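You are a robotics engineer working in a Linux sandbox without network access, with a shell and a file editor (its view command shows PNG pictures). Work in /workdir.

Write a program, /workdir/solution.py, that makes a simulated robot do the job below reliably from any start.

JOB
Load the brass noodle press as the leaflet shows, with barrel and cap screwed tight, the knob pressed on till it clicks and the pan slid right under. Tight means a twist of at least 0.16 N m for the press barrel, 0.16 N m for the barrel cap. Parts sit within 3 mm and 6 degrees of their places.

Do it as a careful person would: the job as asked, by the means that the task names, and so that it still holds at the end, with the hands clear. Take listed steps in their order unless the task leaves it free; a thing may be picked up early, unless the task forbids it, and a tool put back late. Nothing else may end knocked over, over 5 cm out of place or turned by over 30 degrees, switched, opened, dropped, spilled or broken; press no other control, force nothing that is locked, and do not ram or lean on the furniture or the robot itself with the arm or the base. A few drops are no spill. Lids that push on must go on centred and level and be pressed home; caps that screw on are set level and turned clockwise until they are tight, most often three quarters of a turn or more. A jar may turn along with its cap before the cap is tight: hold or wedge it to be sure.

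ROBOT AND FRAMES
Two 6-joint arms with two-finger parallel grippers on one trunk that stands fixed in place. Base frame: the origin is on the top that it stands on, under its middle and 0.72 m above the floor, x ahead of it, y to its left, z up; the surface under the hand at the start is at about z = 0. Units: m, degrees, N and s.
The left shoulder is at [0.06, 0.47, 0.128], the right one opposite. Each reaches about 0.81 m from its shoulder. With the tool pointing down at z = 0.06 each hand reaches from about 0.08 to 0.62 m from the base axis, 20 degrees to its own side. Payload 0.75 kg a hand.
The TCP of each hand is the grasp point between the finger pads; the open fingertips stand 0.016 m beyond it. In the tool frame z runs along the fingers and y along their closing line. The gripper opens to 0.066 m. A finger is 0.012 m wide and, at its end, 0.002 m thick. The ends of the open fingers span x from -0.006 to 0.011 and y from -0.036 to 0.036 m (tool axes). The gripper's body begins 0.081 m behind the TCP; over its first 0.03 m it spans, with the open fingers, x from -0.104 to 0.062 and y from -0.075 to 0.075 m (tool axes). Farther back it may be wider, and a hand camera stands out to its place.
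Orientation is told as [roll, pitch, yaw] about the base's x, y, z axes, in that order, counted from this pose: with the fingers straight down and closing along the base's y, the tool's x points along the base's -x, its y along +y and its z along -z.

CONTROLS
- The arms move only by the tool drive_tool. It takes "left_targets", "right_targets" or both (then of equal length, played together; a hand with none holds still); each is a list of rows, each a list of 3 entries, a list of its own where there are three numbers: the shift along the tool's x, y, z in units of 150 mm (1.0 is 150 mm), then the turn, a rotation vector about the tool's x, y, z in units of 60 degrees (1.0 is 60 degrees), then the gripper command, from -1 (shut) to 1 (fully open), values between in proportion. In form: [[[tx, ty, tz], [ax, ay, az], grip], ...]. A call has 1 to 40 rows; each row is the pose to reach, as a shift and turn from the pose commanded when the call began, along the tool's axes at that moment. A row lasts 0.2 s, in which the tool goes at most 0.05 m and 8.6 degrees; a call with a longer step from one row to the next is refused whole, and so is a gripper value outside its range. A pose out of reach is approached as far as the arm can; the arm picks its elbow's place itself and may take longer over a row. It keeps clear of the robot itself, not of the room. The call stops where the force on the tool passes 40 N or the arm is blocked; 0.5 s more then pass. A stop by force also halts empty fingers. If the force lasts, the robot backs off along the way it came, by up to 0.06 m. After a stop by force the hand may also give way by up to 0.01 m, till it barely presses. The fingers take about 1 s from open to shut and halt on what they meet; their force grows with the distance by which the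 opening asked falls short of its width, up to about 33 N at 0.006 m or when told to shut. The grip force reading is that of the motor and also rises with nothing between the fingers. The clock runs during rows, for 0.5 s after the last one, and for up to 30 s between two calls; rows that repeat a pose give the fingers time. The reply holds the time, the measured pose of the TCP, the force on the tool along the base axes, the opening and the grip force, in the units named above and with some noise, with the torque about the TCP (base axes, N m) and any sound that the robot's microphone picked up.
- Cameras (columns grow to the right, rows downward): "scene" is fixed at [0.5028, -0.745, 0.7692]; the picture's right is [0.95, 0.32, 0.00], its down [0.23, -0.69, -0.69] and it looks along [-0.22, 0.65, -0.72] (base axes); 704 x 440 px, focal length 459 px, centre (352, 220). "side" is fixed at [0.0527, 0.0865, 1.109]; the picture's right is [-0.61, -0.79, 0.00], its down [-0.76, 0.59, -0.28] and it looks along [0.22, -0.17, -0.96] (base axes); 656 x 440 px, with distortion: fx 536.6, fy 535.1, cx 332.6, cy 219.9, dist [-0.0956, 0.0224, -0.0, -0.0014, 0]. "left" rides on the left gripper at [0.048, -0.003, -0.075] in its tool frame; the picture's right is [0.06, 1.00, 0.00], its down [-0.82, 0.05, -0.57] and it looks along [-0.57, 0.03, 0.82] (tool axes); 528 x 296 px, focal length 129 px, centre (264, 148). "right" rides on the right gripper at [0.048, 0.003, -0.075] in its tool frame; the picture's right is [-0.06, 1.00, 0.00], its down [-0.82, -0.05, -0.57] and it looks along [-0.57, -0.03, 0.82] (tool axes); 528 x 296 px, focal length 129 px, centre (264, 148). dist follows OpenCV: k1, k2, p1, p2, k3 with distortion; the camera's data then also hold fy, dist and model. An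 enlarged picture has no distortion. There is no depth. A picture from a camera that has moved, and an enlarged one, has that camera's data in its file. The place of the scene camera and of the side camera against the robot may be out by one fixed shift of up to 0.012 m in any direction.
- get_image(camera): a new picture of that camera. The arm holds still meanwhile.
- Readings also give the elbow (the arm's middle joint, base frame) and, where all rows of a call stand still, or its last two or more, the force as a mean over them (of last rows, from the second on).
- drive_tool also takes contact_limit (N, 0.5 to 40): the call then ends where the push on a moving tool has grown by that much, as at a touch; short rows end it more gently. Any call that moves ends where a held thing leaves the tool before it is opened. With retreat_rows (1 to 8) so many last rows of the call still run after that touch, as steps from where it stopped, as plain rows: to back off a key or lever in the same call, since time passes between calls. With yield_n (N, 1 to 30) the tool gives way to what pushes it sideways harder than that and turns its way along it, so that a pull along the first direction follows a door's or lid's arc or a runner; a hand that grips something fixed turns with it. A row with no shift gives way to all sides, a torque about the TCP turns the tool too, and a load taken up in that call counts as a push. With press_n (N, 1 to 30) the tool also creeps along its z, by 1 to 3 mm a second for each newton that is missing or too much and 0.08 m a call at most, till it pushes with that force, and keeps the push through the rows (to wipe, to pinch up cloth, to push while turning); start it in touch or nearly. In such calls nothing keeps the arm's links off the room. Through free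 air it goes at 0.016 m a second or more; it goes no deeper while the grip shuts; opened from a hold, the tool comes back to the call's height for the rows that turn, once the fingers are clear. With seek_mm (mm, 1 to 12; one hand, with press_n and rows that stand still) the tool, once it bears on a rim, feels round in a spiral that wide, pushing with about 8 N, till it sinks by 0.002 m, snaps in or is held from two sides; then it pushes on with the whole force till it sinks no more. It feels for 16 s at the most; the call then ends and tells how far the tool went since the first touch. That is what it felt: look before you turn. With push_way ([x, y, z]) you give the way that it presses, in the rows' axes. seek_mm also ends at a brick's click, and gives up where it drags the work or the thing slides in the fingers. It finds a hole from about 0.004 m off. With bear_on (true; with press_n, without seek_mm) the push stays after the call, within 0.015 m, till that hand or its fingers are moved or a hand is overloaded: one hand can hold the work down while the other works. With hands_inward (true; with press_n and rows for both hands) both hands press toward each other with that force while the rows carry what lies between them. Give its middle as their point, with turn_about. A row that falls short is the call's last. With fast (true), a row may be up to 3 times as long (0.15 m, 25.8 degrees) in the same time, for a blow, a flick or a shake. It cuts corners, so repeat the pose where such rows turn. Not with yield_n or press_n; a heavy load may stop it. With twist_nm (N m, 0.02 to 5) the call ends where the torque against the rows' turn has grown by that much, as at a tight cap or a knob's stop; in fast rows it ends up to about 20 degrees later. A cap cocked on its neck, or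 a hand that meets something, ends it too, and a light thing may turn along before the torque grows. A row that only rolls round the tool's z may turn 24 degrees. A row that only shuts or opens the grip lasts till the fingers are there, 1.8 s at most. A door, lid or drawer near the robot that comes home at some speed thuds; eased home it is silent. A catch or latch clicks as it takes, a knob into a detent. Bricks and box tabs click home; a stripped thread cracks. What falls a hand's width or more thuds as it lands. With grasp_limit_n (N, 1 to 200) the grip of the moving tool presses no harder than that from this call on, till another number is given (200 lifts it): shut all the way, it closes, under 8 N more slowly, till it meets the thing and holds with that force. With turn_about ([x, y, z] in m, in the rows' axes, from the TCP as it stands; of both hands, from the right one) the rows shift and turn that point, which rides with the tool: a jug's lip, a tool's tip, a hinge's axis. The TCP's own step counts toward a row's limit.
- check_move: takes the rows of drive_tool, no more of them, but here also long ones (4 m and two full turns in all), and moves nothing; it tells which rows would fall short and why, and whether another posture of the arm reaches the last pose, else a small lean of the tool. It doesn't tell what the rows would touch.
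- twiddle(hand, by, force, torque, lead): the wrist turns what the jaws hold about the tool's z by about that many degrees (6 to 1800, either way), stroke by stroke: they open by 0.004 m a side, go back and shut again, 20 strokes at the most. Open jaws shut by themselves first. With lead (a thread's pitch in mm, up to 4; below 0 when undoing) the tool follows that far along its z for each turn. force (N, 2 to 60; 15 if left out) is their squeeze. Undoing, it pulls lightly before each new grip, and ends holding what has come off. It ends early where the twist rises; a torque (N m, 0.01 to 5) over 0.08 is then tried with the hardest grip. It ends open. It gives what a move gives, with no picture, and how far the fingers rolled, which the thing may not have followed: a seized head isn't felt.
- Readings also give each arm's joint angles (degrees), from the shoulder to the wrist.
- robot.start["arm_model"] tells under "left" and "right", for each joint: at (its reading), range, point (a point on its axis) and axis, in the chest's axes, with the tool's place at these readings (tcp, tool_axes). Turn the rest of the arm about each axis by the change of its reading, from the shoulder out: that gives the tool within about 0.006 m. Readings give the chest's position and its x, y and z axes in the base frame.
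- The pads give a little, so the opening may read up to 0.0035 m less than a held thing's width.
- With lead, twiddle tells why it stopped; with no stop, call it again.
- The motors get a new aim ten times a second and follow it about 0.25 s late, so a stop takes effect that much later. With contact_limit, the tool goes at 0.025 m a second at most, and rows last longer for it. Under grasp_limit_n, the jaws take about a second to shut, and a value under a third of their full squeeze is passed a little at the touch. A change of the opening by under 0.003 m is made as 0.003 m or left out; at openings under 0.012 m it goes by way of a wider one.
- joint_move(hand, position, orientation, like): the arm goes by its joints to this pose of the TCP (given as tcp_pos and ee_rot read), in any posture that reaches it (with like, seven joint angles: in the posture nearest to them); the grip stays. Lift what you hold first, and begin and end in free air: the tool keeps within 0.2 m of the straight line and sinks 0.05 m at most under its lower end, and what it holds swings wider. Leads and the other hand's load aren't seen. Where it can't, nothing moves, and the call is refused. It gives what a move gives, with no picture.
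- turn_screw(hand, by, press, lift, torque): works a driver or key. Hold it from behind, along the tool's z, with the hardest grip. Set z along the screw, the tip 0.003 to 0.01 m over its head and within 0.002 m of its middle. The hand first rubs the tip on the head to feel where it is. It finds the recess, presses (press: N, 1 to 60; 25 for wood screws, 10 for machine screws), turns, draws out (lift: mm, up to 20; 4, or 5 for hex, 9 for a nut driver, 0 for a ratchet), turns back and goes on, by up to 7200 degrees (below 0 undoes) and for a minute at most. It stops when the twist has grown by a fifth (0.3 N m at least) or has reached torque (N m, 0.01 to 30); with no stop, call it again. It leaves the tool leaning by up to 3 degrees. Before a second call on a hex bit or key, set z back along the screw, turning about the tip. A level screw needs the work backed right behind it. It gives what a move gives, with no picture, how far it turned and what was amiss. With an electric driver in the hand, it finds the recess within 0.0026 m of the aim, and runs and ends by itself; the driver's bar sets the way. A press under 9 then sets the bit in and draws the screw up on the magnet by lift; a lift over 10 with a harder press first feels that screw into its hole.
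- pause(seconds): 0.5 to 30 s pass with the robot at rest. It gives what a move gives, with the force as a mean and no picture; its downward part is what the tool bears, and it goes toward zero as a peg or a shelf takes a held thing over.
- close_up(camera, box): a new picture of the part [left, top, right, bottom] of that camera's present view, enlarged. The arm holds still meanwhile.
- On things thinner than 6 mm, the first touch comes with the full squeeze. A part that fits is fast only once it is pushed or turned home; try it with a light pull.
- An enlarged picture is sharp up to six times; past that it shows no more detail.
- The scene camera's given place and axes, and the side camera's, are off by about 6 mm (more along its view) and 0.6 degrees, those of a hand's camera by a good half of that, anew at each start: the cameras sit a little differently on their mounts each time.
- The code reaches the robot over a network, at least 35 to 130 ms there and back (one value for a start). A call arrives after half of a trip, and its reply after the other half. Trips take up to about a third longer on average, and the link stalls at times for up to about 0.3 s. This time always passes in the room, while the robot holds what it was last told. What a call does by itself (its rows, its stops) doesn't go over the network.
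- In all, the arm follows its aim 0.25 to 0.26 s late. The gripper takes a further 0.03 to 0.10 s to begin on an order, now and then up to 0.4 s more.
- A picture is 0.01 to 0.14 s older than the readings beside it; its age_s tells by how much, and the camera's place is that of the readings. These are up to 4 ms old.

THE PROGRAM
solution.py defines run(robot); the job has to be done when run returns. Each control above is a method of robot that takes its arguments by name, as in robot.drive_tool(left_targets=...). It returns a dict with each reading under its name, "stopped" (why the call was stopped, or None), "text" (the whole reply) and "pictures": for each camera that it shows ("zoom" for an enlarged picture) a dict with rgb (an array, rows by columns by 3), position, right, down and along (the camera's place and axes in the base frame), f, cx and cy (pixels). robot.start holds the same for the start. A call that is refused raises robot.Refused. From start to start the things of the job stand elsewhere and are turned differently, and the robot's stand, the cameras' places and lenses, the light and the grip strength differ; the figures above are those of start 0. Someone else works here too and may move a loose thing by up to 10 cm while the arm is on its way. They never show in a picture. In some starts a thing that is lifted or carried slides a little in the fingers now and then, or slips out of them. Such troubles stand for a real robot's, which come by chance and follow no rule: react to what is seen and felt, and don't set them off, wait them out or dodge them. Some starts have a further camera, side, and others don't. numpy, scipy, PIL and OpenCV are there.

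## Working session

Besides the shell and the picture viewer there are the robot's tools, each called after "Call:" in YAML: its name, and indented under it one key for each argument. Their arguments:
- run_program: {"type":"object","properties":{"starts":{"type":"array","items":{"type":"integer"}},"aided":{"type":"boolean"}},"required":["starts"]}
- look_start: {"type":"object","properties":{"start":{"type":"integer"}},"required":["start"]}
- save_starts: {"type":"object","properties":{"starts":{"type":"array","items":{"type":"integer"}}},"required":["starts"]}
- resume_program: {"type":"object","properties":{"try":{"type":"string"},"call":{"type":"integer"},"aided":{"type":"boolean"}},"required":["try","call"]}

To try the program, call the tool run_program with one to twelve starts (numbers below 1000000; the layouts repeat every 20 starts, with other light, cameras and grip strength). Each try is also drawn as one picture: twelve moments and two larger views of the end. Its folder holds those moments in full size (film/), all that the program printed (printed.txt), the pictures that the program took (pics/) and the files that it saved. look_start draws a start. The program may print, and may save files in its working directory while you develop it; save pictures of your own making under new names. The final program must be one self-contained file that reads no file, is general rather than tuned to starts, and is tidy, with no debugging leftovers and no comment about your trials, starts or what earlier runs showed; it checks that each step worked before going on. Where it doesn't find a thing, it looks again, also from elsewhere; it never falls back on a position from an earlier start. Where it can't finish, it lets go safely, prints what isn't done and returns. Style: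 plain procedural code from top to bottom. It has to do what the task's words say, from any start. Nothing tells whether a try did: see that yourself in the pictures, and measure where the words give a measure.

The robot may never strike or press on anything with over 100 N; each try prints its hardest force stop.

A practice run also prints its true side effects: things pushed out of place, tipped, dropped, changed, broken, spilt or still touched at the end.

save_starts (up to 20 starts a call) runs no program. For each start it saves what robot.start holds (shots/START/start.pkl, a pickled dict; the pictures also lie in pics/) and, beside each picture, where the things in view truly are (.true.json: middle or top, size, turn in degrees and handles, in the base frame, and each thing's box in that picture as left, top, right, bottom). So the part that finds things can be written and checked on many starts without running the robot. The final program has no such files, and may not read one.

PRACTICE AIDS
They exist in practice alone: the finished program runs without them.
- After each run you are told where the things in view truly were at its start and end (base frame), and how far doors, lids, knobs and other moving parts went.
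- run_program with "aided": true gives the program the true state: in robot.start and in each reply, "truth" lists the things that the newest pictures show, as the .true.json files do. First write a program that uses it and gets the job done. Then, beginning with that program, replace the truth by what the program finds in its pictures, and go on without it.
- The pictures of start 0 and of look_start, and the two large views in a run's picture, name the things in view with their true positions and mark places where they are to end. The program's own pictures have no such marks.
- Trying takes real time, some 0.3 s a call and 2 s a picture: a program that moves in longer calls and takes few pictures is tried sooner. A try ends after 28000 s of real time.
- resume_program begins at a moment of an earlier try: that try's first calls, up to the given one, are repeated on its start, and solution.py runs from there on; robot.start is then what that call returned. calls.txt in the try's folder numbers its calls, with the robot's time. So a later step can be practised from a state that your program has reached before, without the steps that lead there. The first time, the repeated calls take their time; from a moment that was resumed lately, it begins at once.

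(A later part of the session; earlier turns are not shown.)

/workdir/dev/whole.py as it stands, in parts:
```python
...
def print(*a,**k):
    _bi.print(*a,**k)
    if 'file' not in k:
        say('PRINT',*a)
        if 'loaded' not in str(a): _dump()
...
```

```bash
cd /workdir && grep -h "DONE pan\|INSPECT pan" runs/05[346]_start*/log.txt | cut -c1-200; ls runs | tail -30; grep -n "AIM barrel\|fit work\|PRINT" runs/056_start1004/log.txt | sed -n 1,140p | cut -c1-200 | grep -B4 "AIM barrel" | head -120
```

```text
[826 833s] INSPECT pan True [-4.27  1.46 14.12] 0.0 truth ([0.352, -0.049, 0.034], 0, -90.0)
[826 833s] DONE pan truth ([0.352, -0.049, 0.034], 0, -90.0)
[781 755s] INSPECT pan True [-4.7  -0.77 14.23] 0.0 truth ([0.301, 0.1, 0.034], 0, -90.0)
[781 755s] DONE pan truth ([0.301, 0.1, 0.034], 0, -90.0)
[792 818s] INSPECT pan True [-4.45  1.01 14.05] 0.0 truth ([0.352, -0.049, 0.034], 0, -90.0)
[792 818s] DONE pan truth ([0.352, -0.049, 0.034], 0, -90.0)
[796 816s] INSPECT pan True [-4.07 -0.78 13.94] 0.0 truth ([0.301, 0.0, 0.034], 0, -91.0)
[796 816s] DONE pan truth ([0.301, 0.0, 0.034], 0, -91.0)
[794 777s] INSPECT pan True [-4.62  1.18 13.76] 0.1 truth ([0.3, -0.001, 0.034], 0, -88.0)
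[794 777s] DONE pan truth ([0.3, -0.001, 0.034], 0, -88.0)
[881 892s] INSPECT pan True [-3.8   0.35 14.06] 0.0 truth ([0.3, 0.001, 0.034], 0, -90.0)
[881 892s] DONE pan truth ([0.3, 0.001, 0.034], 0, -90.0)
[1019 997s] INSPECT pan True [-4.46 -0.83 14.1 ] 0.1 truth ([0.351, -0.051, 0.034], 0, -89.0)
[1019 997s] DONE pan truth ([0.351, -0.051, 0.034], 0, -89.0)
[882 916s] INSPECT pan True [-2.9  -0.85 14.04] 0.1 truth ([0.302, 0.0, 0.034], 0, -90.0)
[882 916s] DONE pan truth ([0.302, 0.0, 0.034], 0, -90.0)
[879 923s] INSPECT pan True [-3.95 -0.02 14.15] 0.0 truth ([0.152, -0.05, 0.034], 0, -91.0)
[879 923s] DONE pan truth ([0.152, -0.05, 0.034], 0, -91.0)
[806 808s] INSPECT pan True [-3.44 -1.34 14.09] 0.1 truth ([0.352, -0.049, 0.034], 0, -90.0)
[806 808s] DONE pan truth ([0.352, -0.049, 0.034], 0, -90.0)
[831 836s] INSPECT pan True [-2.77  1.46 14.1 ] 0.0 truth ([0.302, 0.001, 0.034], 0, -90.0)
[831 836s] DONE pan truth ([0.302, 0.001, 0.034], 0, -90.0)
[899 978s] INSPECT pan True [-4.07  0.4  14.12] 0.0 truth ([0.352, -0.05, 0.034], 0, -90.0)
[899 978s] DONE pan truth ([0.352, -0.05, 0.034], 0, -90.0)
[827 782s] INSPECT pan True [-4.17  2.67 13.87] 0.0 truth ([0.352, -0.047, 0.034], 0, -90.0)
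[836 800s] INSPECT pan True [-2.4   2.91 13.53] 0.1 truth ([0.352, -0.047, 0.034], 0, -90.0)
[880 836s] INSPECT pan True [-3.6  -0.2  14.27] 0.0 truth ([0.352, -0.049, 0.034], 0, -90.0)
[880 836s] DONE pan truth ([0.352, -0.049, 0.034], 0, -90.0)
[827 809s] INSPECT pan True [-3.61  1.   14.04] 0.1 truth ([0.352, -0.049, 0.034], 0, -90.0)
[827 809s] DONE pan truth ([0.352, -0.049, 0.034], 0, -90.0)
[812 830s] INSPECT pan True [-2.57  1.2  14.05] 0.0 truth ([0.302, 0.101, 0.034], 0, -90.0)
[812 830s] DONE pan truth ([0.302, 0.101, 0.034], 0, -90.0)
[843 810s] INSPECT pan True [-2.66  0.4  14.18] 0.0 truth ([0.352, -0.05, 0.034], 0, -90.0)
[843 810s] DONE pan truth ([0.352, -0.05, 0.034], 0, -90.0)
[749 788s] INSPECT pan True [-60.11  -2.07  13.59] 0.0 truth ([0.245, -0.002, 0.034], 0, -90.0)
[826 855s] INSPECT pan True [-4.58  0.1  13.82] 0.1 truth ([0.3, 0.0, 0.034], 0, -90.0)
[826 855s] DONE pan truth ([0.3, 0.0, 0.034], 0, -90.0)
[878 900s] INSPECT pan True [-3.89  0.16 13.98] 0.0 truth ([0.302, 0.0, 0.034], 0, -90.0)
[878 900s] DONE pan truth ([0.302, 0.0, 0.034], 0, -90.0)
053_start75
053_start76
053_start77
054_start62
054_start78
054_start79
055_start1000
055_start1001
055_start1002
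055_start1003
055_start1004
055_start1005
055_start1006
055_start1007
055_start1008
055_start1009
055_start1010
055_start1011
056_start1004
056_start1006
056_start81
056_start84
056_start92
056_start93
056_start94
056_start95
056_start96
056_start97
056_start98
056_start99
107:[189 235s]  fit work 0.60 n141 moved [ 0.03 -0.8   0.75] [-0.09 -0.01  0.17] sd [0.25 1.38 1.26 0.14 0.14 0.17]
108:[189 235s]  fit work 0.82 n64 moved [ 0.38  0.29 -0.37] [-0.04  0.05  0.  ] sd [0.78 0.39 1.62 0.14 0.26 0.13]
109:[189 235s]  fit work 0.81 n65 moved [-1.38 -0.98 -1.07] [ 0.28  0.57 -0.05] sd [0.21 0.12 0.2  0.22 0.21 0.7 ]
110:[189 235s]  fit work 0.68 n307 moved [-2.79 -4.26  4.25] [-0.75 -0.83  0.04] sd [0.09 0.16 0.1  0.19 0.13 0.56]
111:[189 235s] AIM barrel views 4 est [ -2.15  -0.06 193.68] 1.7 true [ -4.  -5. 197.] 1 rod 
--
115:[195 238s]  fit work 0.59 n134 moved [ 0.11 -0.69  0.64] [-0.04  0.03  0.12] sd [0.24 1.38 1.27 0.13 0.14 0.16]
116:[195 238s]  fit work 0.82 n69 moved [ 0.37  0.21 -0.45] [-0.02  0.04  0.01] sd [0.71 0.35 1.48 0.14 0.26 0.13]
117:[195 238s]  fit work 0.80 n68 moved [-0.73 -0.21 -0.43] [-0.13  0.38  0.03] sd [0.3  0.17 0.31 0.3  0.29 0.7 ]
118:[195 238s]  fit work 0.65 n290 moved [-2.38 -4.24  4.24] [-0.63 -0.96  0.06] sd [0.1  0.16 0.1  0.19 0.15 0.56]
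119:[195 238s] AIM barrel views 4 est [  1.04   5.13 171.65] 1.8 true [  0.   0. 175.] 1 rod 
--
123:[206 245s]  fit work 0.52 n112 moved [ 0.13 -0.52  0.49] [-0.07  0.01  0.18] sd [0.27 1.42 1.31 0.14 0.16 0.17]
124:[206 245s]  fit work 0.78 n83 moved [ 0.59  0.2  -0.61] [-0.02  0.12  0.01] sd [0.6  0.32 1.33 0.14 0.24 0.12]
125:[206 245s]  fit work 0.45 n316 moved [ 0.03 -0.7   0.36] [-0.78 -1.61  0.05] sd [0.09 0.12 0.11 0.19 0.14 0.69]
126:[206 245s]  fit work 0.45 n317 moved [ 0.02 -0.78  0.39] [-0.87 -1.6   0.06] sd [0.09 0.13 0.11 0.2  0.14 0.69]
127:[206 245s] AIM barrel views 4 est [  0.31   4.54 157.92] 0.6 true [  0.   1. 160.] 0 rod 
--
130:[210 245s]  fit work 0.62 n117 moved [ 0.27 -0.13  0.62] [-0.2   0.11  0.17] sd [0.19 1.2  1.13 0.11 0.12 0.11]
131:[210 245s]  fit work 0.80 n92 moved [ 0.64  0.2  -0.72] [-0.01  0.13  0.01] sd [0.56 0.28 1.28 0.13 0.2  0.11]
132:[210 245s]  fit work 0.74 n68 moved [-0.55  0.92 -1.26] [ 0.99  1.34 -0.15] sd [0.23 0.14 0.22 0.25 0.23 0.7 ]
133:[210 245s]  fit work 0.61 n273 moved [-2.06 -4.48  3.58] [-0.77 -0.85  0.03] sd [0.11 0.17 0.11 0.19 0.15 0.56]
134:[210 245s] AIM barrel views 4 est [  1.09   6.03 155.99] 1.1 true [  0.   1. 159.] 0 rod 
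--
138:[217 251s]  fit work 0.66 n78 moved [0.34 0.25 0.04] [-0.15  0.18  0.19] sd [0.21 1.24 1.19 0.12 0.13 0.11]
139:[217 251s]  fit work 0.78 n103 moved [ 0.74  0.21 -0.94] [-0.02  0.16  0.02] sd [0.51 0.24 1.21 0.13 0.21 0.11]
140:[217 251s]  fit work 0.38 n291 moved [ 0.46 -0.92  1.1 ] [-0.68 -1.06  0.1 ] sd [0.09 0.13 0.12 0.2  0.14 0.69]
141:[217 251s]  fit work 0.38 n287 moved [ 0.62 -1.03  0.99] [-0.77 -0.97  0.11] sd [0.1  0.13 0.12 0.2  0.15 0.69]
142:[217 251s] AIM barrel views 4 est [  1.03   5.04 142.19] 0.1 true [  1.   1. 144.] 0 rod 
--
146:[232 261s]  fit work 0.72 n71 moved [0.35 0.1  0.39] [-0.18  0.19  0.18] sd [0.22 1.25 1.21 0.12 0.14 0.11]
147:[232 261s]  fit work 0.78 n110 moved [ 0.69  0.19 -0.84] [-0.01  0.16  0.01] sd [0.49 0.24 1.16 0.13 0.19 0.11]
148:[232 261s]  fit work 0.34 n295 moved [-0.01 -1.02  0.26] [-0.25  0.65  0.05] sd [0.1  0.14 0.12 0.21 0.15 0.69]
149:[232 261s]  fit work 0.37 n294 moved [ 0.15 -0.98  0.13] [-0.15  0.73  0.03] sd [0.1  0.14 0.12 0.21 0.15 0.69]
150:[232 261s] AIM barrel views 4 est [  0.61   1.33 138.01] 2.6 true [  0.  -3. 140.] 2 rod 
--
153:[237 265s]  fit work 0.66 n84 moved [0.37 0.09 0.37] [-0.18  0.18  0.17] sd [0.21 1.23 1.17 0.12 0.12 0.11]
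154:[237 265s]  fit work 0.79 n99 moved [ 0.71  0.23 -0.83] [-0.02  0.16  0.  ] sd [0.55 0.26 1.23 0.13 0.19 0.11]
155:[237 265s]  fit work 0.68 n67 moved [-0.89  1.29  0.57] [ 0.52 -0.28 -0.09] sd [0.27 0.16 0.29 0.31 0.27 0.7 ]
156:[237 265s]  fit work 0.67 n245 moved [-0.34 -4.88  3.8 ] [-0.31  0.85  0.01] sd [0.1  0.15 0.1  0.17 0.14 0.56]
157:[237 265s] AIM barrel views 4 est [  1.44   1.61 153.39] 1.1 true [  0.  -4. 157.] 1 rod 
--
161:[246 270s]  fit work 0.66 n79 moved [0.36 0.2  0.3 ] [-0.19  0.19  0.18] sd [0.21 1.21 1.16 0.12 0.13 0.11]
162:[246 270s]  fit work 0.78 n104 moved [ 0.73  0.18 -0.88] [-0.01  0.16  0.02] sd [0.52 0.25 1.21 0.13 0.2  0.11]
163:[246 270s]  fit work 0.44 n293 moved [ 0.03 -0.79 -0.72] [-0.55  0.01  0.17] sd [0.09 0.13 0.12 0.2  0.15 0.69]
164:[246 270s]  fit work 0.36 n279 moved [ 1.03 -1.56 -0.47] [-0.18  1.12  0.24] sd [0.1  0.13 0.12 0.2  0.15 0.69]
165:[246 270s] AIM barrel views 4 est [  1.04   4.54 141.74] 0.9 true [  1.   0. 144.] 1 rod 
--
169:[262 281s]  fit work 0.72 n69 moved [0.37 0.23 0.31] [-0.18  0.21  0.18] sd [0.22 1.25 1.21 0.12 0.14 0.11]
170:[262 281s]  fit work 0.82 n117 moved [ 0.58  0.06 -0.93] [0.05 0.05 0.04] sd [0.43 0.2  1.01 0.1  0.19 0.1 ]
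171:[262 281s]  fit work 0.63 n74 moved [-0.14  0.77 -0.02] [ 0.61  0.48 -0.08] sd [0.31 0.2  0.33 0.34 0.3  0.7 ]
172:[262 281s]  fit work 0.62 n235 moved [-0.25 -4.6   4.2 ] [-0.54  0.45  0.01] sd [0.1  0.17 0.11 0.19 0.14 0.56]
173:[262 281s] AIM barrel views 4 est [  1.2    2.32 136.28] 1.9 true [  1.  -3. 140.] 2 rod 
--
176:[267 284s]  fit work 0.63 n110 moved [ 0.25 -0.05  0.49] [-0.16  0.14  0.15] sd [0.19 1.2  1.14 0.11 0.12 0.11]
177:[267 284s]  fit work 0.77 n95 moved [ 0.63  0.17 -0.65] [0.01 0.18 0.01] sd [0.55 0.27 1.26 0.13 0.2  0.11]
178:[267 284s]  fit work 0.74 n65 moved [ 0.29 -0.01  1.38] [-0.02 -0.35  0.  ] sd [0.25 0.16 0.26 0.28 0.25 0.7 ]
179:[267 284s]  fit work 0.63 n269 moved [-0.24 -4.74  4.21] [-0.42  0.67  0.  ] sd [0.1  0.16 0.1  0.18 0.14 0.56]
180:[267 284s] AIM barrel views 4 est [  1.71   5.76 155.01] 1.2 true [  1.   1. 159.] 1 rod 
--
184:[275 288s]  fit work 0.67 n81 moved [0.33 0.17 0.22] [-0.15  0.18  0.15] sd [0.21 1.23 1.18 0.12 0.13 0.11]
185:[275 288s]  fit work 0.75 n113 moved [ 0.63  0.14 -0.82] [0.02 0.15 0.  ] sd [0.49 0.23 1.16 0.13 0.19 0.1 ]
186:[275 288s]  fit work 0.38 n279 moved [ 0.75 -1.29 -0.99] [-0.11  0.99  0.08] sd [0.09 0.14 0.12 0.21 0.15 0.69]
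187:[275 288s]  fit work 0.37 n280 moved [ 1.12 -1.6  -1.3 ] [-0.07  1.15  0.11] sd [0.1  0.13 0.12 0.21 0.15 0.69]
188:[275 288s] AIM barrel views 4 est [ -1.18   3.8  138.69] 0.3 true [ -1.   0. 141.] 0 rod 
--
192:[292 300s]  fit work 0.75 n70 moved [0.27 0.02 0.46] [-0.18  0.13  0.15] sd [0.21 1.23 1.19 0.12 0.14 0.11]
193:[292 300s]  fit work 0.80 n122 moved [ 0.62  0.15 -0.78] [ 0.02  0.16 -0.  ] sd [0.42 0.2  0.99 0.11 0.17 0.1 ]
194:[292 300s]  fit work 0.67 n75 moved [ 0.2   0.72 -0.23] [ 0.87  1.64 -0.08] sd [0.33 0.21 0.33 0.33 0.31 0.7 ]
195:[292 300s]  fit work 0.61 n229 moved [-2.08 -3.84  3.98] [-0.69 -0.51  0.02] sd [0.12 0.15 0.12 0.18 0.17 0.56]
196:[292 300s] AIM barrel views 4 est [ -0.1    1.15 135.96] 0.3 true [ -2.  -4. 140.] 1 rod 
--
199:[297 302s]  fit work 0.66 n90 moved [0.39 0.28 0.07] [-0.14  0.2   0.17] sd [0.2  1.19 1.14 0.12 0.12 0.11]
200:[297 302s]  fit work 0.78 n97 moved [ 0.37  0.02 -0.36] [-0.01  0.15  0.02] sd [0.51 0.28 1.21 0.14 0.22 0.11]
201:[297 302s]  fit work 0.72 n75 moved [-0.22  0.07 -0.12] [ 0.16  0.33 -0.01] sd [0.25 0.15 0.25 0.26 0.25 0.69]
202:[297 302s]  fit work 0.65 n236 moved [-2.54 -4.12  4.01] [-0.78 -0.92 -0.04] sd [0.11 0.15 0.11 0.17 0.15 0.56]
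203:[297 302s] AIM barrel views 4 est [  0.15   4.19 151.36] 1.5 true [ -1.  -1. 155.] 1 rod 
--
207:[305 307s]  fit work 0.66 n77 moved [0.34 0.24 0.14] [-0.16  0.2   0.17] sd [0.21 1.21 1.17 0.12 0.13 0.11]
208:[305 307s]  fit work 0.78 n100 moved [ 0.35  0.03 -0.34] [-0.01  0.14  0.02] sd [0.5  0.26 1.18 0.14 0.22 0.11]
209:[305 307s]  fit work 0.37 n298 moved [ 0.22 -1.15  0.37] [-0.8  -1.14  0.06] sd [0.09 0.12 0.12 0.2  0.15 0.69]
210:[305 307s]  fit work 0.37 n295 moved [ 0.45 -1.32  0.19] [-0.78 -1.    0.07] sd [0.1  0.12 0.12 0.2  0.15 0.69]
211:[305 307s] AIM barrel views 4 est [  1.84   3.77 141.18] 0.5 true [  2.   0. 143.] 0 rod 
```

```bash
cd /workdir && cat > dev/t23.py <<'EOF'
exec(open('/workdir/dev/t22.py').read().split("for n in [")[0])
for r in sorted([r for r in rows if r[1] and r[3]<60],key=lambda r:r[2]*r[3]):
    print('%-7s own %.2f n%2d agree %4.1f  joint %.2f  err %.1f z %.1f views %d %s'%(r[0],r[2],r[3],r[2]*r[3],r[5],np.hypot(*r[6][:2]),r[6][2],r[9],r[7]))
EOF
python3 dev/t23.py
```

```text
barrel  own 0.40 n18 agree  7.2  joint 0.37  err 3.8 z -1.8 views 4 056_start1004
barrel  own 0.37 n21 agree  7.8  joint 0.36  err 4.5 z -2.3 views 4 056_start1004
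barrel  own 0.46 n17 agree  7.8  joint 0.37  err 4.4 z -2.0 views 4 056_start1004
barrel  own 0.45 n19 agree  8.6  joint 0.55  err 1.0 z -0.5 views 3 056_start84
barrel  own 0.39 n22 agree  8.6  joint 0.38  err 4.0 z -1.8 views 4 056_start1004
barrel  own 0.43 n20 agree  8.6  joint 0.37  err 3.8 z -2.3 views 4 056_start1004
barrel  own 0.40 n27 agree 10.8  joint 0.45  err 3.6 z -2.1 views 4 056_start1004
barrel  own 0.41 n27 agree 11.1  joint 0.43  err 1.4 z -0.4 views 4 056_start1004
pan     own 0.71 n16 agree 11.4  joint 0.48  err 0.7 z -2.1 views 3 056_start96
barrel  own 0.39 n30 agree 11.7  joint 0.45  err 0.4 z 0.3 views 4 056_start1004
barrel  own 0.41 n29 agree 11.9  joint 0.36  err 0.7 z 0.1 views 4 056_start1004
barrel  own 0.43 n28 agree 12.0  joint 0.40  err 1.2 z -0.6 views 4 056_start1004
pan     own 0.45 n27 agree 12.2  joint 0.76  err 1.5 z 1.4 views 2 054_start78
barrel  own 0.69 n18 agree 12.4  joint 0.70  err 1.1 z 0.6 views 4 056_start92
pan     own 0.39 n32 agree 12.5  joint 0.78  err 1.6 z 1.4 views 2 054_start78
barrel  own 0.42 n30 agree 12.6  joint 0.40  err 0.3 z 0.4 views 4 056_start1004
barrel  own 0.53 n26 agree 13.8  joint 0.61  err 0.3 z 0.2 views 4 056_start97
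barrel  own 0.53 n27 agree 14.3  joint 0.42  err 1.0 z -0.4 views 4 056_start1004
pan     own 0.72 n20 agree 14.4  joint 0.47  err 0.4 z -2.0 views 3 053_start76
barrel  own 0.73 n20 agree 14.6  joint 0.63  err 0.5 z 1.3 views 4 056_start94
barrel  own 0.70 n22 agree 15.4  joint 0.65  err 0.3 z -0.1 views 4 056_start97
barrel  own 0.69 n23 agree 15.9  joint 0.67  err 0.2 z 0.7 views 4 056_start94
barrel  own 0.67 n25 agree 16.8  joint 0.67  err 0.5 z 0.5 views 4 056_start92
barrel  own 0.60 n28 agree 16.8  joint 0.62  err 0.4 z 0.1 views 4 056_start94
barrel  own 0.67 n26 agree 17.4  joint 0.71  err 0.7 z 0.5 views 4 056_start97
barrel  own 0.80 n22 agree 17.6  joint 0.64  err 0.4 z 0.3 views 3 056_start84
barrel  own 0.57 n31 agree 17.7  joint 0.71  err 0.6 z 0.1 views 4 056_start97
barrel  own 0.81 n22 agree 17.8  joint 0.71  err 0.3 z 0.3 views 4 056_start96
barrel  own 0.79 n23 agree 18.2  joint 0.69  err 0.9 z 0.2 views 4 056_start96
barrel  own 0.68 n27 agree 18.4  joint 0.62  err 0.7 z 1.0 views 4 056_start94
barrel  own 0.67 n28 agree 18.8  joint 0.68  err 0.6 z 0.4 views 4 056_start96
barrel  own 0.79 n24 agree 19.0  joint 0.67  err 0.3 z 0.2 views 4 053_start76
barrel  own 0.67 n29 agree 19.4  joint 0.64  err 0.2 z 0.3 views 4 053_start76
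barrel  own 0.70 n28 agree 19.6  joint 0.69  err 0.2 z 0.1 views 4 056_start96
barrel  own 0.66 n30 agree 19.8  joint 0.59  err 0.4 z -0.1 views 4 053_start76
barrel  own 0.66 n30 agree 19.8  joint 0.58  err 0.2 z 0.5 views 4 053_start76
barrel  own 0.61 n33 agree 20.1  joint 0.74  err 0.5 z 0.0 views 4 056_start98
barrel  own 0.75 n27 agree 20.2  joint 0.63  err 0.6 z 0.8 views 3 056_start84
barrel  own 0.70 n29 agree 20.3  joint 0.64  err 0.2 z 1.1 views 4 053_start76
barrel  own 0.55 n37 agree 20.4  joint 0.69  err 0.2 z -0.0 views 3 054_start79
barrel  own 0.71 n29 agree 20.6  joint 0.60  err 0.4 z -0.0 views 4 053_start77
barrel  own 0.53 n39 agree 20.7  joint 0.68  err 0.6 z -0.7 views 3 054_start79
barrel  own 0.81 n26 agree 21.1  joint 0.71  err 0.6 z 0.1 views 4 056_start96
barrel  own 0.68 n31 agree 21.1  joint 0.77  err 0.6 z 0.9 views 3 054_start78
barrel  own 0.76 n28 agree 21.3  joint 0.60  err 0.5 z 0.6 views 4 056_start94
barrel  own 0.69 n31 agree 21.4  joint 0.78  err 0.6 z 0.1 views 4 056_start98
barrel  own 0.53 n41 agree 21.7  joint 0.63  err 0.4 z 0.6 views 3 054_start79
barrel  own 0.55 n40 agree 22.0  joint 0.64  err 0.1 z 0.1 views 3 054_start79
barrel  own 0.80 n28 agree 22.4  joint 0.77  err 0.3 z 0.3 views 4 056_start81
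barrel  own 0.47 n48 agree 22.6  joint 0.68  err 0.7 z -0.3 views 4 056_start92
barrel  own 0.66 n36 agree 23.8  joint 0.78  err 0.3 z 0.2 views 3 054_start78
barrel  own 0.58 n41 agree 23.8  joint 0.79  err 0.8 z 0.0 views 4 056_start98
barrel  own 0.78 n31 agree 24.2  joint 0.63  err 0.9 z 0.4 views 4 053_start77
barrel  own 0.67 n37 agree 24.8  joint 0.79  err 0.8 z 0.9 views 3 054_start78
barrel  own 0.67 n37 agree 24.8  joint 0.71  err 0.1 z 0.2 views 4 056_start98
barrel  own 0.75 n34 agree 25.5  joint 0.63  err 0.6 z 0.7 views 3 056_start84
barrel  own 0.51 n50 agree 25.5  joint 0.67  err 0.6 z 0.2 views 4 056_start92
barrel  own 0.64 n40 agree 25.6  joint 0.75  err 0.3 z -0.0 views 3 054_start78
barrel  own 0.83 n31 agree 25.7  joint 0.56  err 0.4 z 0.6 views 4 053_start75
barrel  own 0.83 n31 agree 25.7  joint 0.75  err 0.3 z 0.8 views 4 053_start76
barrel  own 0.66 n39 agree 25.7  joint 0.76  err 0.5 z 0.7 views 3 054_start78
barrel  own 0.62 n42 agree 26.0  joint 0.73  err 0.5 z 0.4 views 4 056_start98
piston  own 0.65 n41 agree 26.7  joint 0.80  err 0.5 z 0.6 views 4 056_start96
barrel  own 0.69 n39 agree 26.9  joint 0.72  err 0.3 z 0.4 views 4 056_start95
barrel  own 0.82 n33 agree 27.1  joint 0.71  err 0.6 z 0.7 views 4 056_start94
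barrel  own 0.67 n41 agree 27.5  joint 0.68  err 0.4 z -0.1 views 3 054_start79
barrel  own 0.77 n37 agree 28.5  joint 0.78  err 0.2 z 0.3 views 4 056_start98
pan     own 0.87 n33 agree 28.7  joint 0.54  err 0.6 z -2.9 views 2 054_start79
piston  own 0.67 n43 agree 28.8  joint 0.81  err 0.4 z 1.0 views 4 053_start76
barrel  own 0.83 n36 agree 29.9  joint 0.72  err 0.1 z 0.3 views 4 056_start95
barrel  own 0.82 n39 agree 32.0  joint 0.66  err 0.9 z -0.0 views 3 054_start78
barrel  own 0.86 n38 agree 32.7  joint 0.64  err 0.2 z 0.3 views 4 053_start77
pan     own 0.88 n38 agree 33.4  joint 0.73  err 0.9 z -0.4 views 3 056_start99
barrel  own 0.77 n44 agree 33.9  joint 0.65  err 0.1 z 0.7 views 3 056_start84
barrel  own 0.80 n43 agree 34.4  joint 0.71  err 0.4 z -0.1 views 3 054_start79
pan     own 0.85 n44 agree 37.4  joint 0.41  err 0.9 z -2.5 views 3 053_start76
pan     own 0.90 n43 agree 38.7  joint 0.75  err 0.4 z -0.5 views 3 056_start1006
pan     own 0.88 n44 agree 38.7  joint 0.48  err 1.1 z -2.8 views 3 056_start96
barrel  own 0.86 n46 agree 39.6  joint 0.77  err 0.7 z 1.0 views 4 056_start95
barrel  own 0.87 n46 agree 40.0  joint 0.76  err 0.2 z 0.6 views 4 056_start95
barrel  own 0.87 n46 agree 40.0  joint 0.79  err 0.2 z 1.0 views 4 056_start96
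pan     own 0.90 n45 agree 40.5  joint 0.49  err 2.8 z -2.4 views 3 056_start92
barrel  own 0.83 n50 agree 41.5  joint 0.63  err 0.7 z 1.3 views 4 053_start75
barrel  own 0.90 n47 agree 42.3  joint 0.61  err 0.7 z 0.4 views 4 053_start75
barrel  own 0.79 n54 agree 42.7  joint 0.76  err 0.1 z 0.1 views 4 056_start81
barrel  own 0.77 n56 agree 43.1  joint 0.68  err 0.8 z -0.3 views 4 056_start97
barrel  own 0.83 n54 agree 44.8  joint 0.62  err 0.9 z 0.7 views 4 053_start77
barrel  own 0.86 n53 agree 45.6  joint 0.63  err 0.8 z -0.2 views 4 053_start77
```

```bash
cd /workdir && cat src/2_shapes.py && grep -h "AIM pan\|creep\|INSPECT pan" runs/056_start9[27]/log.txt | grep -A6 "AIM pan" | cut -c1-180 | tail -40
```

```text
# ---------------------------------------------------------------- models

WOOD, BRASS, GREEN, RED, WHITE, SHADED, STEEL, BLACK, ROBOT = range(9)


def loft(rings, paint):
    """A skin of four-sided faces over rings of points, from the bottom up. Each band may have its own paint."""
    points = np.array(rings, float) * MM
    ahead = np.roll(points, -1, 1)
    faces = np.stack([points[:-1], ahead[:-1], ahead[1:], points[1:]], 2).reshape(-1, 4, 3)
    index = np.arange(len(faces)).reshape(len(points) - 1, -1)
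    first = 0 if np.allclose(points[0], points[-1]) else 1
    edges = np.concatenate([np.stack([points[first:-1], ahead[first:-1]], 2).reshape(-1, 2, 3),
                            faces[:, [0, 3]]])
    sides = np.concatenate([np.stack([np.roll(index, 1, 0)[first:], index[first:]], 2).reshape(-1, 2),
                            np.stack([index, np.roll(index, 1, 1)], 2).reshape(-1, 2)])
    normals = unit(np.cross(faces[:, 2] - faces[:, 0], faces[:, 3] - faces[:, 1]))
    sharp = np.sum(normals[sides[:, 0]] * normals[sides[:, 1]], 1) < 0.75
    return dict(faces=faces, normals=normals, paint=(0 * index + np.reshape(paint, (-1, 1))).ravel(),
                edges=edges, sides=sides, sharp=sharp)


def lathe(profile, paint, facets=40):
    """A round body from (radius, height) pairs."""
    angle = np.arange(facets) * 2 * np.pi / facets
    circle = np.c_[np.cos(angle), np.sin(angle)] * (1 + (np.pi / facets) ** 2 / 3)
    return loft([np.c_[r * circle, np.full(facets, z)] for r, z in profile], paint)


def oblong(xs, ys, z, radius=0.0, inset=0.0):
    """A ring of points round a rectangle whose corners have the given radius."""
    steps = np.linspace(0, np.pi / 2, 4) if radius else np.array([np.pi / 4])
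    corners = [(xs[1] - radius, ys[1] - radius), (xs[0] + radius, ys[1] - radius),
               (xs[0] + radius, ys[0] + radius), (xs[1] - radius, ys[0] + radius)]
    return np.array([(x + (radius - inset) * np.cos(a), y + (radius - inset) * np.sin(a), z)
                     for k, (x, y) in enumerate(corners) for a in steps + k * np.pi / 2])


def solid(rings, paint):
    """A loft with both ends closed."""
    ends = [np.tile(np.mean(ring, 0), (len(ring), 1)) for ring in (rings[0], rings[-1])]
    return loft([ends[0], *rings, ends[1]], paint)


def block(xs, ys, zs, paint, radius=0.0):
    """A box, its edges rounded by the given radius."""
    bevel = np.array([(0, 0.99), (0.29, 0.29), (1, 0)] if radius else [(0, 0)]) * radius
    levels = [(zs[0] + rise, inset) for rise, inset in bevel]
    levels += [(zs[1] - rise, inset) for rise, inset in bevel[::-1]]
    return solid([oblong(xs, ys, z, radius, inset) for z, inset in levels], paint)


def join(*bodies):
    first = np.cumsum([0] + [len(body["faces"]) for body in bodies])
    whole = {key: np.concatenate([body[key] for body in bodies]) for key in bodies[0]}
    whole["sides"] = np.concatenate([body["sides"] + n for body, n in zip(bodies, first)])
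    return whole


def size_of(body):
    return norm(np.ptp(body["faces"], axis=(0, 1)))


def moved(body, pose):
    return dict(body, faces=apply(pose, body["faces"]), edges=apply(pose, body["edges"]),
                normals=body["normals"] @ pose[:3, :3].T)


# Sections of a finger in the tool frame: z, x from, x to, thickness.
FINGER = np.array([(-70, -20, 29, 26), (-46, -14, 29, 24), (-38, -12, 22, 22),
                   (-25, -8.7, 16, 18.8), (15.3, -2.1, 7.5, 1.9)])


def fingers(opening, sections=FINGER, paint=ROBOT):
    gap = opening / MM / 2
    return join(*[solid([oblong((x0, x1), sorted((side * gap, side * (gap + thick))), z)
                         for z, x0, x1, thick in sections], paint) for side in (1, -1)])


# Each thing's origin is in the middle of its foot. The pan goes into the stand along +x.
SHAPES = {
    "stand": join(
        block((-42, 42), (-70, 70), (74, 90), WOOD),
        block((-85, 62), (-78, 78), (0, 14), WOOD, 2),
        block((-40, 40), (46, 63.6), (12, 76), WOOD, 2),
        block((-40, 40), (-63.6, -46), (12, 76), WOOD, 2),
        block((46.5, 58.5), (-46, 46), (12, 34), WOOD, 2),
        lathe([(20.1, 90), (23.5, 90), (23.5, 96.5), (23, 97), (20.6, 97), (20.1, 96.5), (20.1, 90)], BRASS)),
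    "die cup": lathe([(0, 0), (18.4, 0), (19, 0.6), (19, 16.3), (18.3, 17), (17.3, 17),
                      (17.3, 2), (0, 2)], BRASS),
    "dough": lathe([(0, 0), (12.6, 0), (15, 2.4), (15, 42.4), (12.6, 44.8), (0, 44.8)], GREEN),
    "barrel": lathe([(24.7, 0), (27.4, 0), (28.1, 0.7), (28.1, 13.7), (27.4, 14.4), (22.9, 14.4),
                     (22.9, 79), (21.9, 80), (21, 80), (20.5, 8), (24.7, 8), (24.7, 0)], BRASS),
    "piston": join(lathe([(0, 0), (18.5, 0), (18.9, 0.4), (18.9, 10.7), (0, 10.7)], [SHADED] * 3 + [WHITE]),
                   lathe([(0, 9), (4.9, 9), (4.9, 86.5), (3.4, 88), (0, 88)], STEEL, 20)),
    "cap": lathe([(5.6, 11.5), (24, 11.5), (24, 0), (27.8, 0), (27.8, 14.4), (25.8, 16.4),
                  (5.6, 16.4), (5.6, 11.5)], BRASS),
    "knob": lathe([(0, 0), (14, 0), (12, 12.2), (20.2, 16.2), (21, 17.2), (21, 25.8), (20.2, 26.9),
                   (15.6, 30.6), (14, 31), (0, 31)], RED),
    "pan": join(solid([oblong((-50, 50), (-43, 43), z, 9, inset)
                       for z, inset in [(0, 1), (1, 0), (40, 0), (40, 1.6), (2, 1.6)]], STEEL),
                block((-98.5, -50), (-6, 6), (18.5, 37.5), BLACK)),
    "leaflet": block((0, 3), (-210, 210), (0, 305), WHITE),
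    "saucer": lathe([(0, 0), (40, 0), (42, 5), (41, 6), (0, 6)], WHITE),
    "colander": lathe([(0, 0), (55, 0), (50, 18), (76, 40), (98, 75), (112, 122), (118, 125), (110, 125),
                       (96, 75), (74, 42), (48, 20), (0, 20)], STEEL, 28),
}

# The holes in a cup's closed end: their radius, the heights of the end's two faces, and (radius, count) of each circle.
HOLES = {"die cup": (2, (0, 2), [(0, 1), (6.5, 6), (12.5, 10)]), "cap": (5.6, (11.5, 16.4), [(0, 1)])}

# The leans (degrees) at which a thing can rest on the table, the likeliest first.
LEANS = {"die cup": (0, 90, 180), "dough": (0, 90), "barrel": (94.6, 0, 180), "piston": (0, 100.5),
         "cap": (0, 90, 180), "knob": (0, 90, 67, 180), "pan": (0,), "leaflet": (30,), "saucer": (0,), "colander": (0,)}


def middle_of(name):
    points = SHAPES[name]["faces"].reshape(-1, 3)
    return np.array([0, 0, points[:, Z].max() / 2])


def end_for_end(name, pose):
    """A part's pose with its two ends swapped."""
    return pose @ shift(*2 * middle_of(name)) @ DOWN


def at_rest(name, place, lean, heading=0.0, floor=0.0):
    """The pose of a thing resting on a level floor with its middle over a place."""
    pose = shift(*place[:2], 0) @ turn(Z, heading) @ turn(Y, lean * DEG) @ shift(*-middle_of(name))
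    return raised(pose, floor - apply(pose, SHAPES[name]["faces"])[..., Z].min())
[762 786s] AIM pan views 3 est [-134.16   -1.14   59.11] 14.5 true [-133.   -1.   61.] 12 rod 
[766 789s] AIM pan views 3 est [-136.07    1.1    51.53] 5.3 true [-133.    2.   53.] 1 rod 
[774 794s] AIM pan views 3 est [-133.72   -0.95   37.59] 0.2 true [-130.   -1.   39.] 6 rod 
[793 808s] AIM pan views 3 est [-82.56   0.94  32.56] 1.3 true [-80.   2.  35.] 5 rod 
[804 816s] AIM pan views 3 est [-51.55   0.9   34.69] 0.5 true [-50.   2.  37.] 5 rod 
[816 825s] AIM pan views 3 est [-33.31   2.09  33.18] 1.3 true [-29.   2.  36.] 3 rod 
[820 827s] AIM pan views 3 est [-29.87   1.41  40.86] 3.3 true [-29.   1.  39.] 3 rod 
[826 834s]   creep [-2.07  1.56 10.25] -> [-1.5   1.98 10.96] rot [-0.47 -6.4   0.89] in 6 elbow 78
[831 836s] INSPECT pan True [-2.77  1.46 14.1 ] 0.0 truth ([0.302, 0.001, 0.034], 0, -90.0)
[60 98s]   creep [ 1.52  0.11 15.68] -> [ 0.35 -0.38 -0.62] rot [-0.01  0.41 -1.8 ] in 4 elbow 91
[65 102s]   creep [ 0.3  -0.37 12.55] -> [ 0.13 -0.11 -0.44] rot [ 0.51  0.26 -0.32] in 4 elbow 92
[70 105s]   creep [ 0.27 -0.27  7.49] -> [ 0.07 -0.08 -0.1 ] rot [ 0.64  0.14 -0.12] in 4 elbow 92
[82 117s]   creep [-1.49  1.    5.5 ] -> [0.25 0.12 0.21] rot [-0.18 -0.57 -0.03] in 2 elbow 66
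--
[754 748s] AIM pan views 3 est [-131.97   -1.63   66.34] 1.7 true [-132.   -2.   67.] 5 rod 
[762 752s] AIM pan views 3 est [-129.11    1.9    48.22] 1.5 true [-129.    2.   50.] 2 rod 
[766 754s] AIM pan views 3 est [-129.82    0.17   42.47] 0.9 true [-130.    0.   43.] 3 rod 
[780 763s] AIM pan views 3 est [-80.67   0.29  37.71] 0.8 true [-81.   0.  39.] 3 rod 
[801 783s]   creep [-2.09  1.13 14.52] -> [-0.31 -0.16 -0.47] rot [-0.14 -0.57  0.11] in 5 elbow 91
[807 787s]   creep [ 0.15 -0.14 21.81] -> [-0.01 -0.17 -0.2 ] rot [-0.21 -0.78 -0.14] in 5 elbow 92
[812 790s]   creep [-0.03 -0.25  7.74] -> [ 0.29  0.05 -0.57] rot [ 0.12 -0.88  0.06] in 4 elbow 93
[816 792s] AIM pan views 3 est [-53.05   0.52  33.98] 0.2 true [-54.   1.  34.] 0 rod 
[825 798s] AIM pan views 3 est [-29.18   0.21  33.36] 0.2 true [-30.   0.  34.] 0 rod 
[829 799s] AIM pan views 3 est [-27.53   0.3   41.32] 0.2 true [-28.   0.  42.] 0 rod 
[838 807s]   creep [-0.75  0.32  9.4 ] -> [-0.79  0.41  2.54] rot [ 0.06 -1.3   0.06] in 9 elbow 91
[843 810s] INSPECT pan True [-2.66  0.4  14.18] 0.0 truth ([0.352, -0.05, 0.034], 0, -90.0)
```

```bash
cd /workdir && for d in runs/055_*; do echo "== $d: $(cat $d/printed.txt | tr '\n' '|' | cut -c1-700)"; done; grep -h "PRINT" runs/056_*/log.txt | cut -c1-150
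```

```text
== runs/055_start1000: Setback: the die cup is not where it was.|The press is loaded.|
== runs/055_start1001: The press is loaded.|
== runs/055_start1002: The press is loaded.|
== runs/055_start1003: The press is loaded.|
== runs/055_start1004: Setback: the die cup is not where it was.|Setback: the die cup does not go into its place.|Setback: no hand can take the die cup from where it is.|Setback: no hand can take the die cup from where it is.|Setback: the die cup is not where it was.|The press is loaded.|
== runs/055_start1005: Setback: the cap is not where it was.|The press is loaded.|
== runs/055_start1006: Setback: the die cup is not where it was.|Setback: the piston slipped out of the fingers.|Setback: the knob did not click.|The press is loaded.|
== runs/055_start1007: The press is loaded.|
== runs/055_start1008: The press is loaded.|
== runs/055_start1009: Setback: the pan slipped out of the fingers.|The press is loaded.|
== runs/055_start1010: The press is loaded.|
== runs/055_start1011: Setback: the dough is not where it was.|The press is loaded.|
[319 318s] PRINT Setback: the barrel does not go into its place.
[1020 1006s] PRINT The press is loaded.
[883 925s] PRINT The press is loaded.
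[111 161s] PRINT Setback: the dough is not where it was.
[880 933s] PRINT The press is loaded.
[807 816s] PRINT The press is loaded.
[832 845s] PRINT The press is loaded.
[186 234s] PRINT Setback: the barrel slipped out of the fingers.
[900 986s] PRINT The press is loaded.
[827 782s] PRINT Setback: the pan does not seem to be right under the press.
[881 844s] PRINT The press is loaded.
[828 817s] PRINT The press is loaded.
[56 98s] PRINT Setback: the die cup is not where it was.
[813 840s] PRINT The press is loaded.
[118 151s] PRINT Setback: the dough is not where it was.
[844 818s] PRINT The press is loaded.
[740 771s] PRINT Setback: the pan is not where it was.
[827 864s] PRINT The press is loaded.
[190 235s] PRINT Setback: the barrel slipped out of the fingers.
[879 909s] PRINT The press is loaded.
```

```bash
cd /workdir && cat src/7_find.py
```

```text
# ---------------------------------------------------------------- finding things

ON_TABLE = np.array([0.01, 0.01, 0.0005, 0.003, 0.003, 0.3])
# Things of no telling colour are found by their level edges, at these heights.
RIMS = {"pan": (0.039,), "colander": (0.125,), "leaflet": (0.0, 0.264)}
# Heights of the level faces on which a part may lie.
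FLOORS = {"saucer": (0.006,), "stand": (0.014, 0.09)}
CELL, FIRST_CELL, CELLS = 0.0025, np.array([-0.2, -0.75]), (460, 600)
# Places (x, y, heading, tilt) from which the left hand overlooks the table; the right one mirrors them.
LOOKOUTS = [[(0.3, 0.32, 90, 0), (0.3, 0.22, 90, 24)],
            [(0.15, 0.2, 30, 0), (0.38, 0.15, 120, 10)],
            [(0.2, 0.4, 0, 15), (0.2, 0.12, 60, 20)]]
PARTS = ["die cup", "dough", "barrel", "piston", "cap", "knob", "pan"]


def table_cells(height):
    """A fine grid of points on a level plane."""
    cells = np.stack(np.meshgrid(*map(np.arange, CELLS)), -1) * CELL + FIRST_CELL
    return np.dstack([cells, np.full(cells.shape[:2], height)])


def in_sight(view, mask, points):
    """Pixels of a grid of points, and 1 for each point that lies in the open part of the view."""
    near = apply(inv(view["pose"]), points)
    spots = pixels(view, near)
    inside = np.all((spots > 0) & (spots < view["size"]), -1) & (near[..., Z] > 0.03)
    return spots, np.uint8(inside) * sample(mask, spots)


def peaks(votes, count):
    """Place and vote of the best cells that lie apart from each other."""
    found = []
    for _ in range(count):
        _, vote, _, cell = cv2.minMaxLoc(votes)
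        found.append((np.array(cell) * CELL + FIRST_CELL, vote))
        cv2.circle(votes, cell, 16, 0, -1)
    return found


def edge_field(views, masks, height):
    """The views' edges laid on a level plane, as a map of cosine and sine of twice their direction."""
    total, count = 0, 1.0
    for view, mask in zip(views, masks):
        spots, seen = in_sight(view, mask, table_cells(height))
        seen = cv2.erode(seen, np.ones((3, 3), np.uint8))
        dy, dx = np.gradient(sample(cv2.GaussianBlur(np.log(view["rgb"][..., 2] + 20), (0, 0), 1), spots))
        weight = seen / (dx * dx + dy * dy + 0.06 ** 2)
        total, count = total + np.dstack([dx * dx - dy * dy, 2 * dx * dy]) * weight[..., None], count + seen
    return cv2.GaussianBlur(np.float32(total / count[..., None]), (0, 0), 1.2)


def rim_guesses(views, masks, name):
    """The poses at which most of a thing's level edges lie on the views' edges."""
    body, lean = SHAPES[name], LEANS[name][0]
    fields, found = [edge_field(views, masks, height) for height in RIMS[name]], []
    for heading in {"pan": range(0, 360, 6), "leaflet": range(-24, 25, 2)}.get(name, [0]):
        edges = apply(at_rest(name, (0, 0), lean, heading * DEG), body["edges"][body["sharp"]])
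        half, votes = int(abs(edges[..., :2]).max() / CELL) + 2, 0
        for field, height in zip(fields, RIMS[name]):
            stencil = np.zeros((2 * half + 1, 2 * half + 1, 2), np.float32)
            for ends in edges[np.all(abs(edges[..., Z] - height) < 0.002, 1)][..., :2]:
                twice = 2 * np.arctan2(*(ends[1] - ends[0])[::-1])
                if norm(ends[1] - ends[0]) > 0.004:
                    first, last = np.round(ends / CELL + half).astype(int).tolist()
                    cv2.line(stencil, first, last, (-np.cos(twice), -np.sin(twice)))
            votes = votes + sum(cv2.filter2D(field[..., k], -1, stencil[..., k], borderType=cv2.BORDER_CONSTANT)
                                for k in range(2)) / np.sum(stencil ** 2) / len(fields)
        found += [(at_rest(name, place, lean, heading * DEG), vote) for place, vote in peaks(votes, 2)]
    return found


def streaks(views, masks, height, way):
    """For each cell of a level plane, how many views show a thin streak through it, and how many see the cell."""
    cells, votes = table_cells(height), 0.0
    for view, mask in zip(views, masks):
        light, across = np.log(view["rgb"] + 20), 0.008 * unit(np.cross(cells - view["pose"][:3, 3], way))
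        (first, one), (last, other) = [in_sight(view, mask, cells + side * across) for side in (-1, 1)]
        left, *inner, right = [sample(light, first + k * (last - first)) for k in (0, 0.32, 0.5, 0.68, 1)]
        streak = norm(inner - (left + right) / 2).max(0) - norm(left - right) / 2
        votes = votes + np.dstack([one * other * ramp(streak, 0.07, 0.35), one * other])
    return votes * within_reach(cells)[..., None]


def rod_guesses(views, masks, lean):
    """Poses at which the piston's rod lies on a thin streak in the views, as it does in any light."""
    if lean == 0:
        votes = sum(streaks(views, masks, height, [0, 0, 1]) for height in (0.02, 0.035, 0.05, 0.065, 0.08))
        return [(at_rest("piston", place, 0), vote) for place, vote in peaks(votes[..., 0] / (votes[..., 1] + 8), 6)]
    found = []
    for heading in SPINS[:12]:
        way = turn(Z, heading)[:3, X]
        across = streaks(views, masks, 0.011, way)
        votes = sum(np.roll(across, np.round(k * way[[Y, X]]).astype(int), (0, 1)) for k in range(-12, 13, 6))
        found += [(at_rest("piston", place, lean, heading), vote)
                  for place, vote in peaks(votes[..., 0] / (votes[..., 1] + 8), 2)]
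    return [(at_rest("piston", apply(pose, [0, 0, along]), lean, heading_of(pose) + swap), vote)
            for pose, vote in best_of("piston", found, 2) for along in np.arange(0.017, 0.072, 0.009)
            for swap in (0, np.pi)]


def floor_at(world, place):
    """The height of the face that a part over a place lies on."""
    return max([0.0] + [floor for name in FLOORS if name in world["things"] for floor in FLOORS[name]
                        if distance_to([*place[:2], floor], name, world["things"][name]) < 0.001])


def paint_vote(views, masks, name, pose):
    """How well a thing at a pose matches the paints in all views together. One view alone counts for little."""
    matches = [paint_match(view, SHAPES[name], pose, 0.004, mask) for view, mask in zip(views, masks)]
    votes = [min(table.max(), share) for table, _, share in matches]
    return sum(votes) / (sum(share for _, _, share in matches) + 0.8)


def paint_guesses(world, views, masks, name, leans, floors):
    """Poses at which a thing would match patches of its paint, from the views that show each patch best."""
    body, groups, found = SHAPES[name], [], []
    size = size_of(body)
    paint, height = body["paint"][0], apply(at_rest(name, (0, 0), leans[0]), middle_of(name))[Z]
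    if name == "piston":
        paint, height = WHITE, 0.01
    seen = [(norm(place - view["pose"][:3, 3]) / view["f"], k, place, floor)
            for k, view in enumerate(views) for floor in floors
            for place, width in patches(view, paint, masks[k], floor + height)
            if 0.18 < width / size < 0.9 and floor_at(world, place) == floor]
    for _, k, place, floor in sorted(seen, key=lambda entry: entry[0]):
        near = [group for group in groups if norm(group[0][1] - place) < 0.3 * size and group[0][2] == floor]
        if near:
            near[0].append((k, place, floor))
        else:
            groups.append([(k, place, floor)])
    for k, place, floor in [entry for group in groups for entry in group[:2]]:
        for lean in leans:
            slid = [slide(views[k], body, at_rest(name, place, lean, heading * DEG, floor), 0.3 * size, masks[k])
                    for heading in range(0, 360, 30 if lean % 180 else 360)]
            found += [pose for pose, match in sorted(slid, key=lambda entry: -entry[1])[:3] if match > 0.05]
    return [(pose, paint_vote(views, masks, name, pose)) for pose in found]


def alike(name, one, other):
    """Tells whether two poses of a thing are nearly the same."""
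    points = np.array([(0, 0, 0), 2 * middle_of(name)] + [(-0.1, 0, 0)] * (name == "pan"))
    return norm(apply(one, points) - apply(other, points)).max() < 0.2 * size_of(SHAPES[name])


def best_of(name, guesses, count):
    """The best guesses that differ from each other."""
    chosen = []
    for pose, match in sorted(guesses, key=lambda guess: -guess[1]):
        if len(chosen) < count and match > 0.05 and not any(alike(name, pose, other) for other, _ in chosen):
            chosen.append((pose, match))
    return chosen


def merit_of(views, masks, name, found, vote):
    """How well the views bear out a fit. The piston is told by its outline alone, for its paint changes with light."""
    if name == "piston":
        return found["score"] * found["count"] / (found["count"] + 20) - 0.2
    vote = vote if name in RIMS else paint_vote(views, masks, name, found["pose"])
    unusual = abs(lean_of(found["pose"]) / DEG - LEANS[name][0]) > 10
    return 0.5 * (max(vote, 0) + found["score"] * ramp(found["count"], 10, 80)) - 0.04 * unusual


def search(world, views, name, leans, support="saucer"):
    """The merit and the pose of the fit that the views bear out best for a thing.

    With the saucer as the support it looks on the table too.
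    """
    body, others, on_table = SHAPES[name], bodies(world, [name, "saucer"]), support == "saucer"
    hiding = bodies(world, [name] if name == "piston" and on_table else [name, support])
    if support == "stand":
        hiding.append((post(24, 90, 97), world["things"]["stand"]))
    masks = [open_part(view, hiding) for view in views]
    if name in RIMS:
        guesses = rim_guesses(views, masks, name)
    else:
        guesses = paint_guesses(world, views, masks, name, leans, FLOORS[support] + (0.0,) * on_table)
    guesses = best_of(name, guesses, 3 + 3 * len(leans))
    if name == "piston" and on_table:
        guesses += [guess for lean in leans for guess in rod_guesses(views, masks, lean)]
    results = [(0.0, None)]
    for pose, vote in guesses:
        showing = [view for view, mask in zip(views, masks) if paint_match(view, body, pose, 0, mask)[2] > 0.25]
        if showing:
            found = fit(showing, body, pose, ON_TABLE, 0.03 if name == "leaflet" else 0.008, others)
            results.append((merit_of(views, masks, name, found, vote), found["pose"]))
    return max(results, key=lambda result: result[0])


def overview(world):
    """Views of the whole table from the fixed cameras and from both hands, each time from other places."""
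    lookouts = LOOKOUTS[world["overviews"] % len(LOOKOUTS)]
    world["overviews"] += 1
    views = [look_fixed(world, camera, tile) for camera in world["cameras"] for tile in
             [None] + [[(x, y + side, 0) for x in (0, 0.6) for side in (-0.27, 0.27)] for y in (-0.25, 0.25)]]
    for hand, arm in world["arms"].items():
        for x, y, heading, tilt in lookouts:
            try:
                travel(world, arm, hand_pose(x, y * SIDE[hand], 0.3, -heading * DEG * SIDE[hand], tilt * DEG))
            except Setback:
                continue
            half = np.array([(u, v, 0.225) for u in (0.11, -0.12) for v in (-0.06, 0.33)])
            views += [look(world, arm, apply(true_tool(arm), half * [1, side, 1])) for side in (-1, 1)]
        park(world, arm)
    return views


def survey(world, names, fallen=False):
    """Finds the named things. For a missing part it looks again from elsewhere.

    A part that is missing or may have fallen is sought at any lean, and on the stand too.
    """
    for name in names:
        world["things"].pop(name, None)
    views = []
    for step in range(len(LOOKOUTS)):
        views += overview(world)
        for name in [name for name in names if name not in world["things"]]:
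            anyhow = (fallen or step > 0) and name not in RIMS and name in PARTS
            leans = LEANS[name] if anyhow or name == "dough" else LEANS[name][:1]
            merit, pose = max((search(world, views, name, leans, support) for support in list(FLOORS)[:1 + anyhow]),
                              key=lambda result: result[0])
            if merit > 0.34:
                world["things"][name] = pose
        if all(name in world["things"] for name in names if name in PARTS):
            return
```

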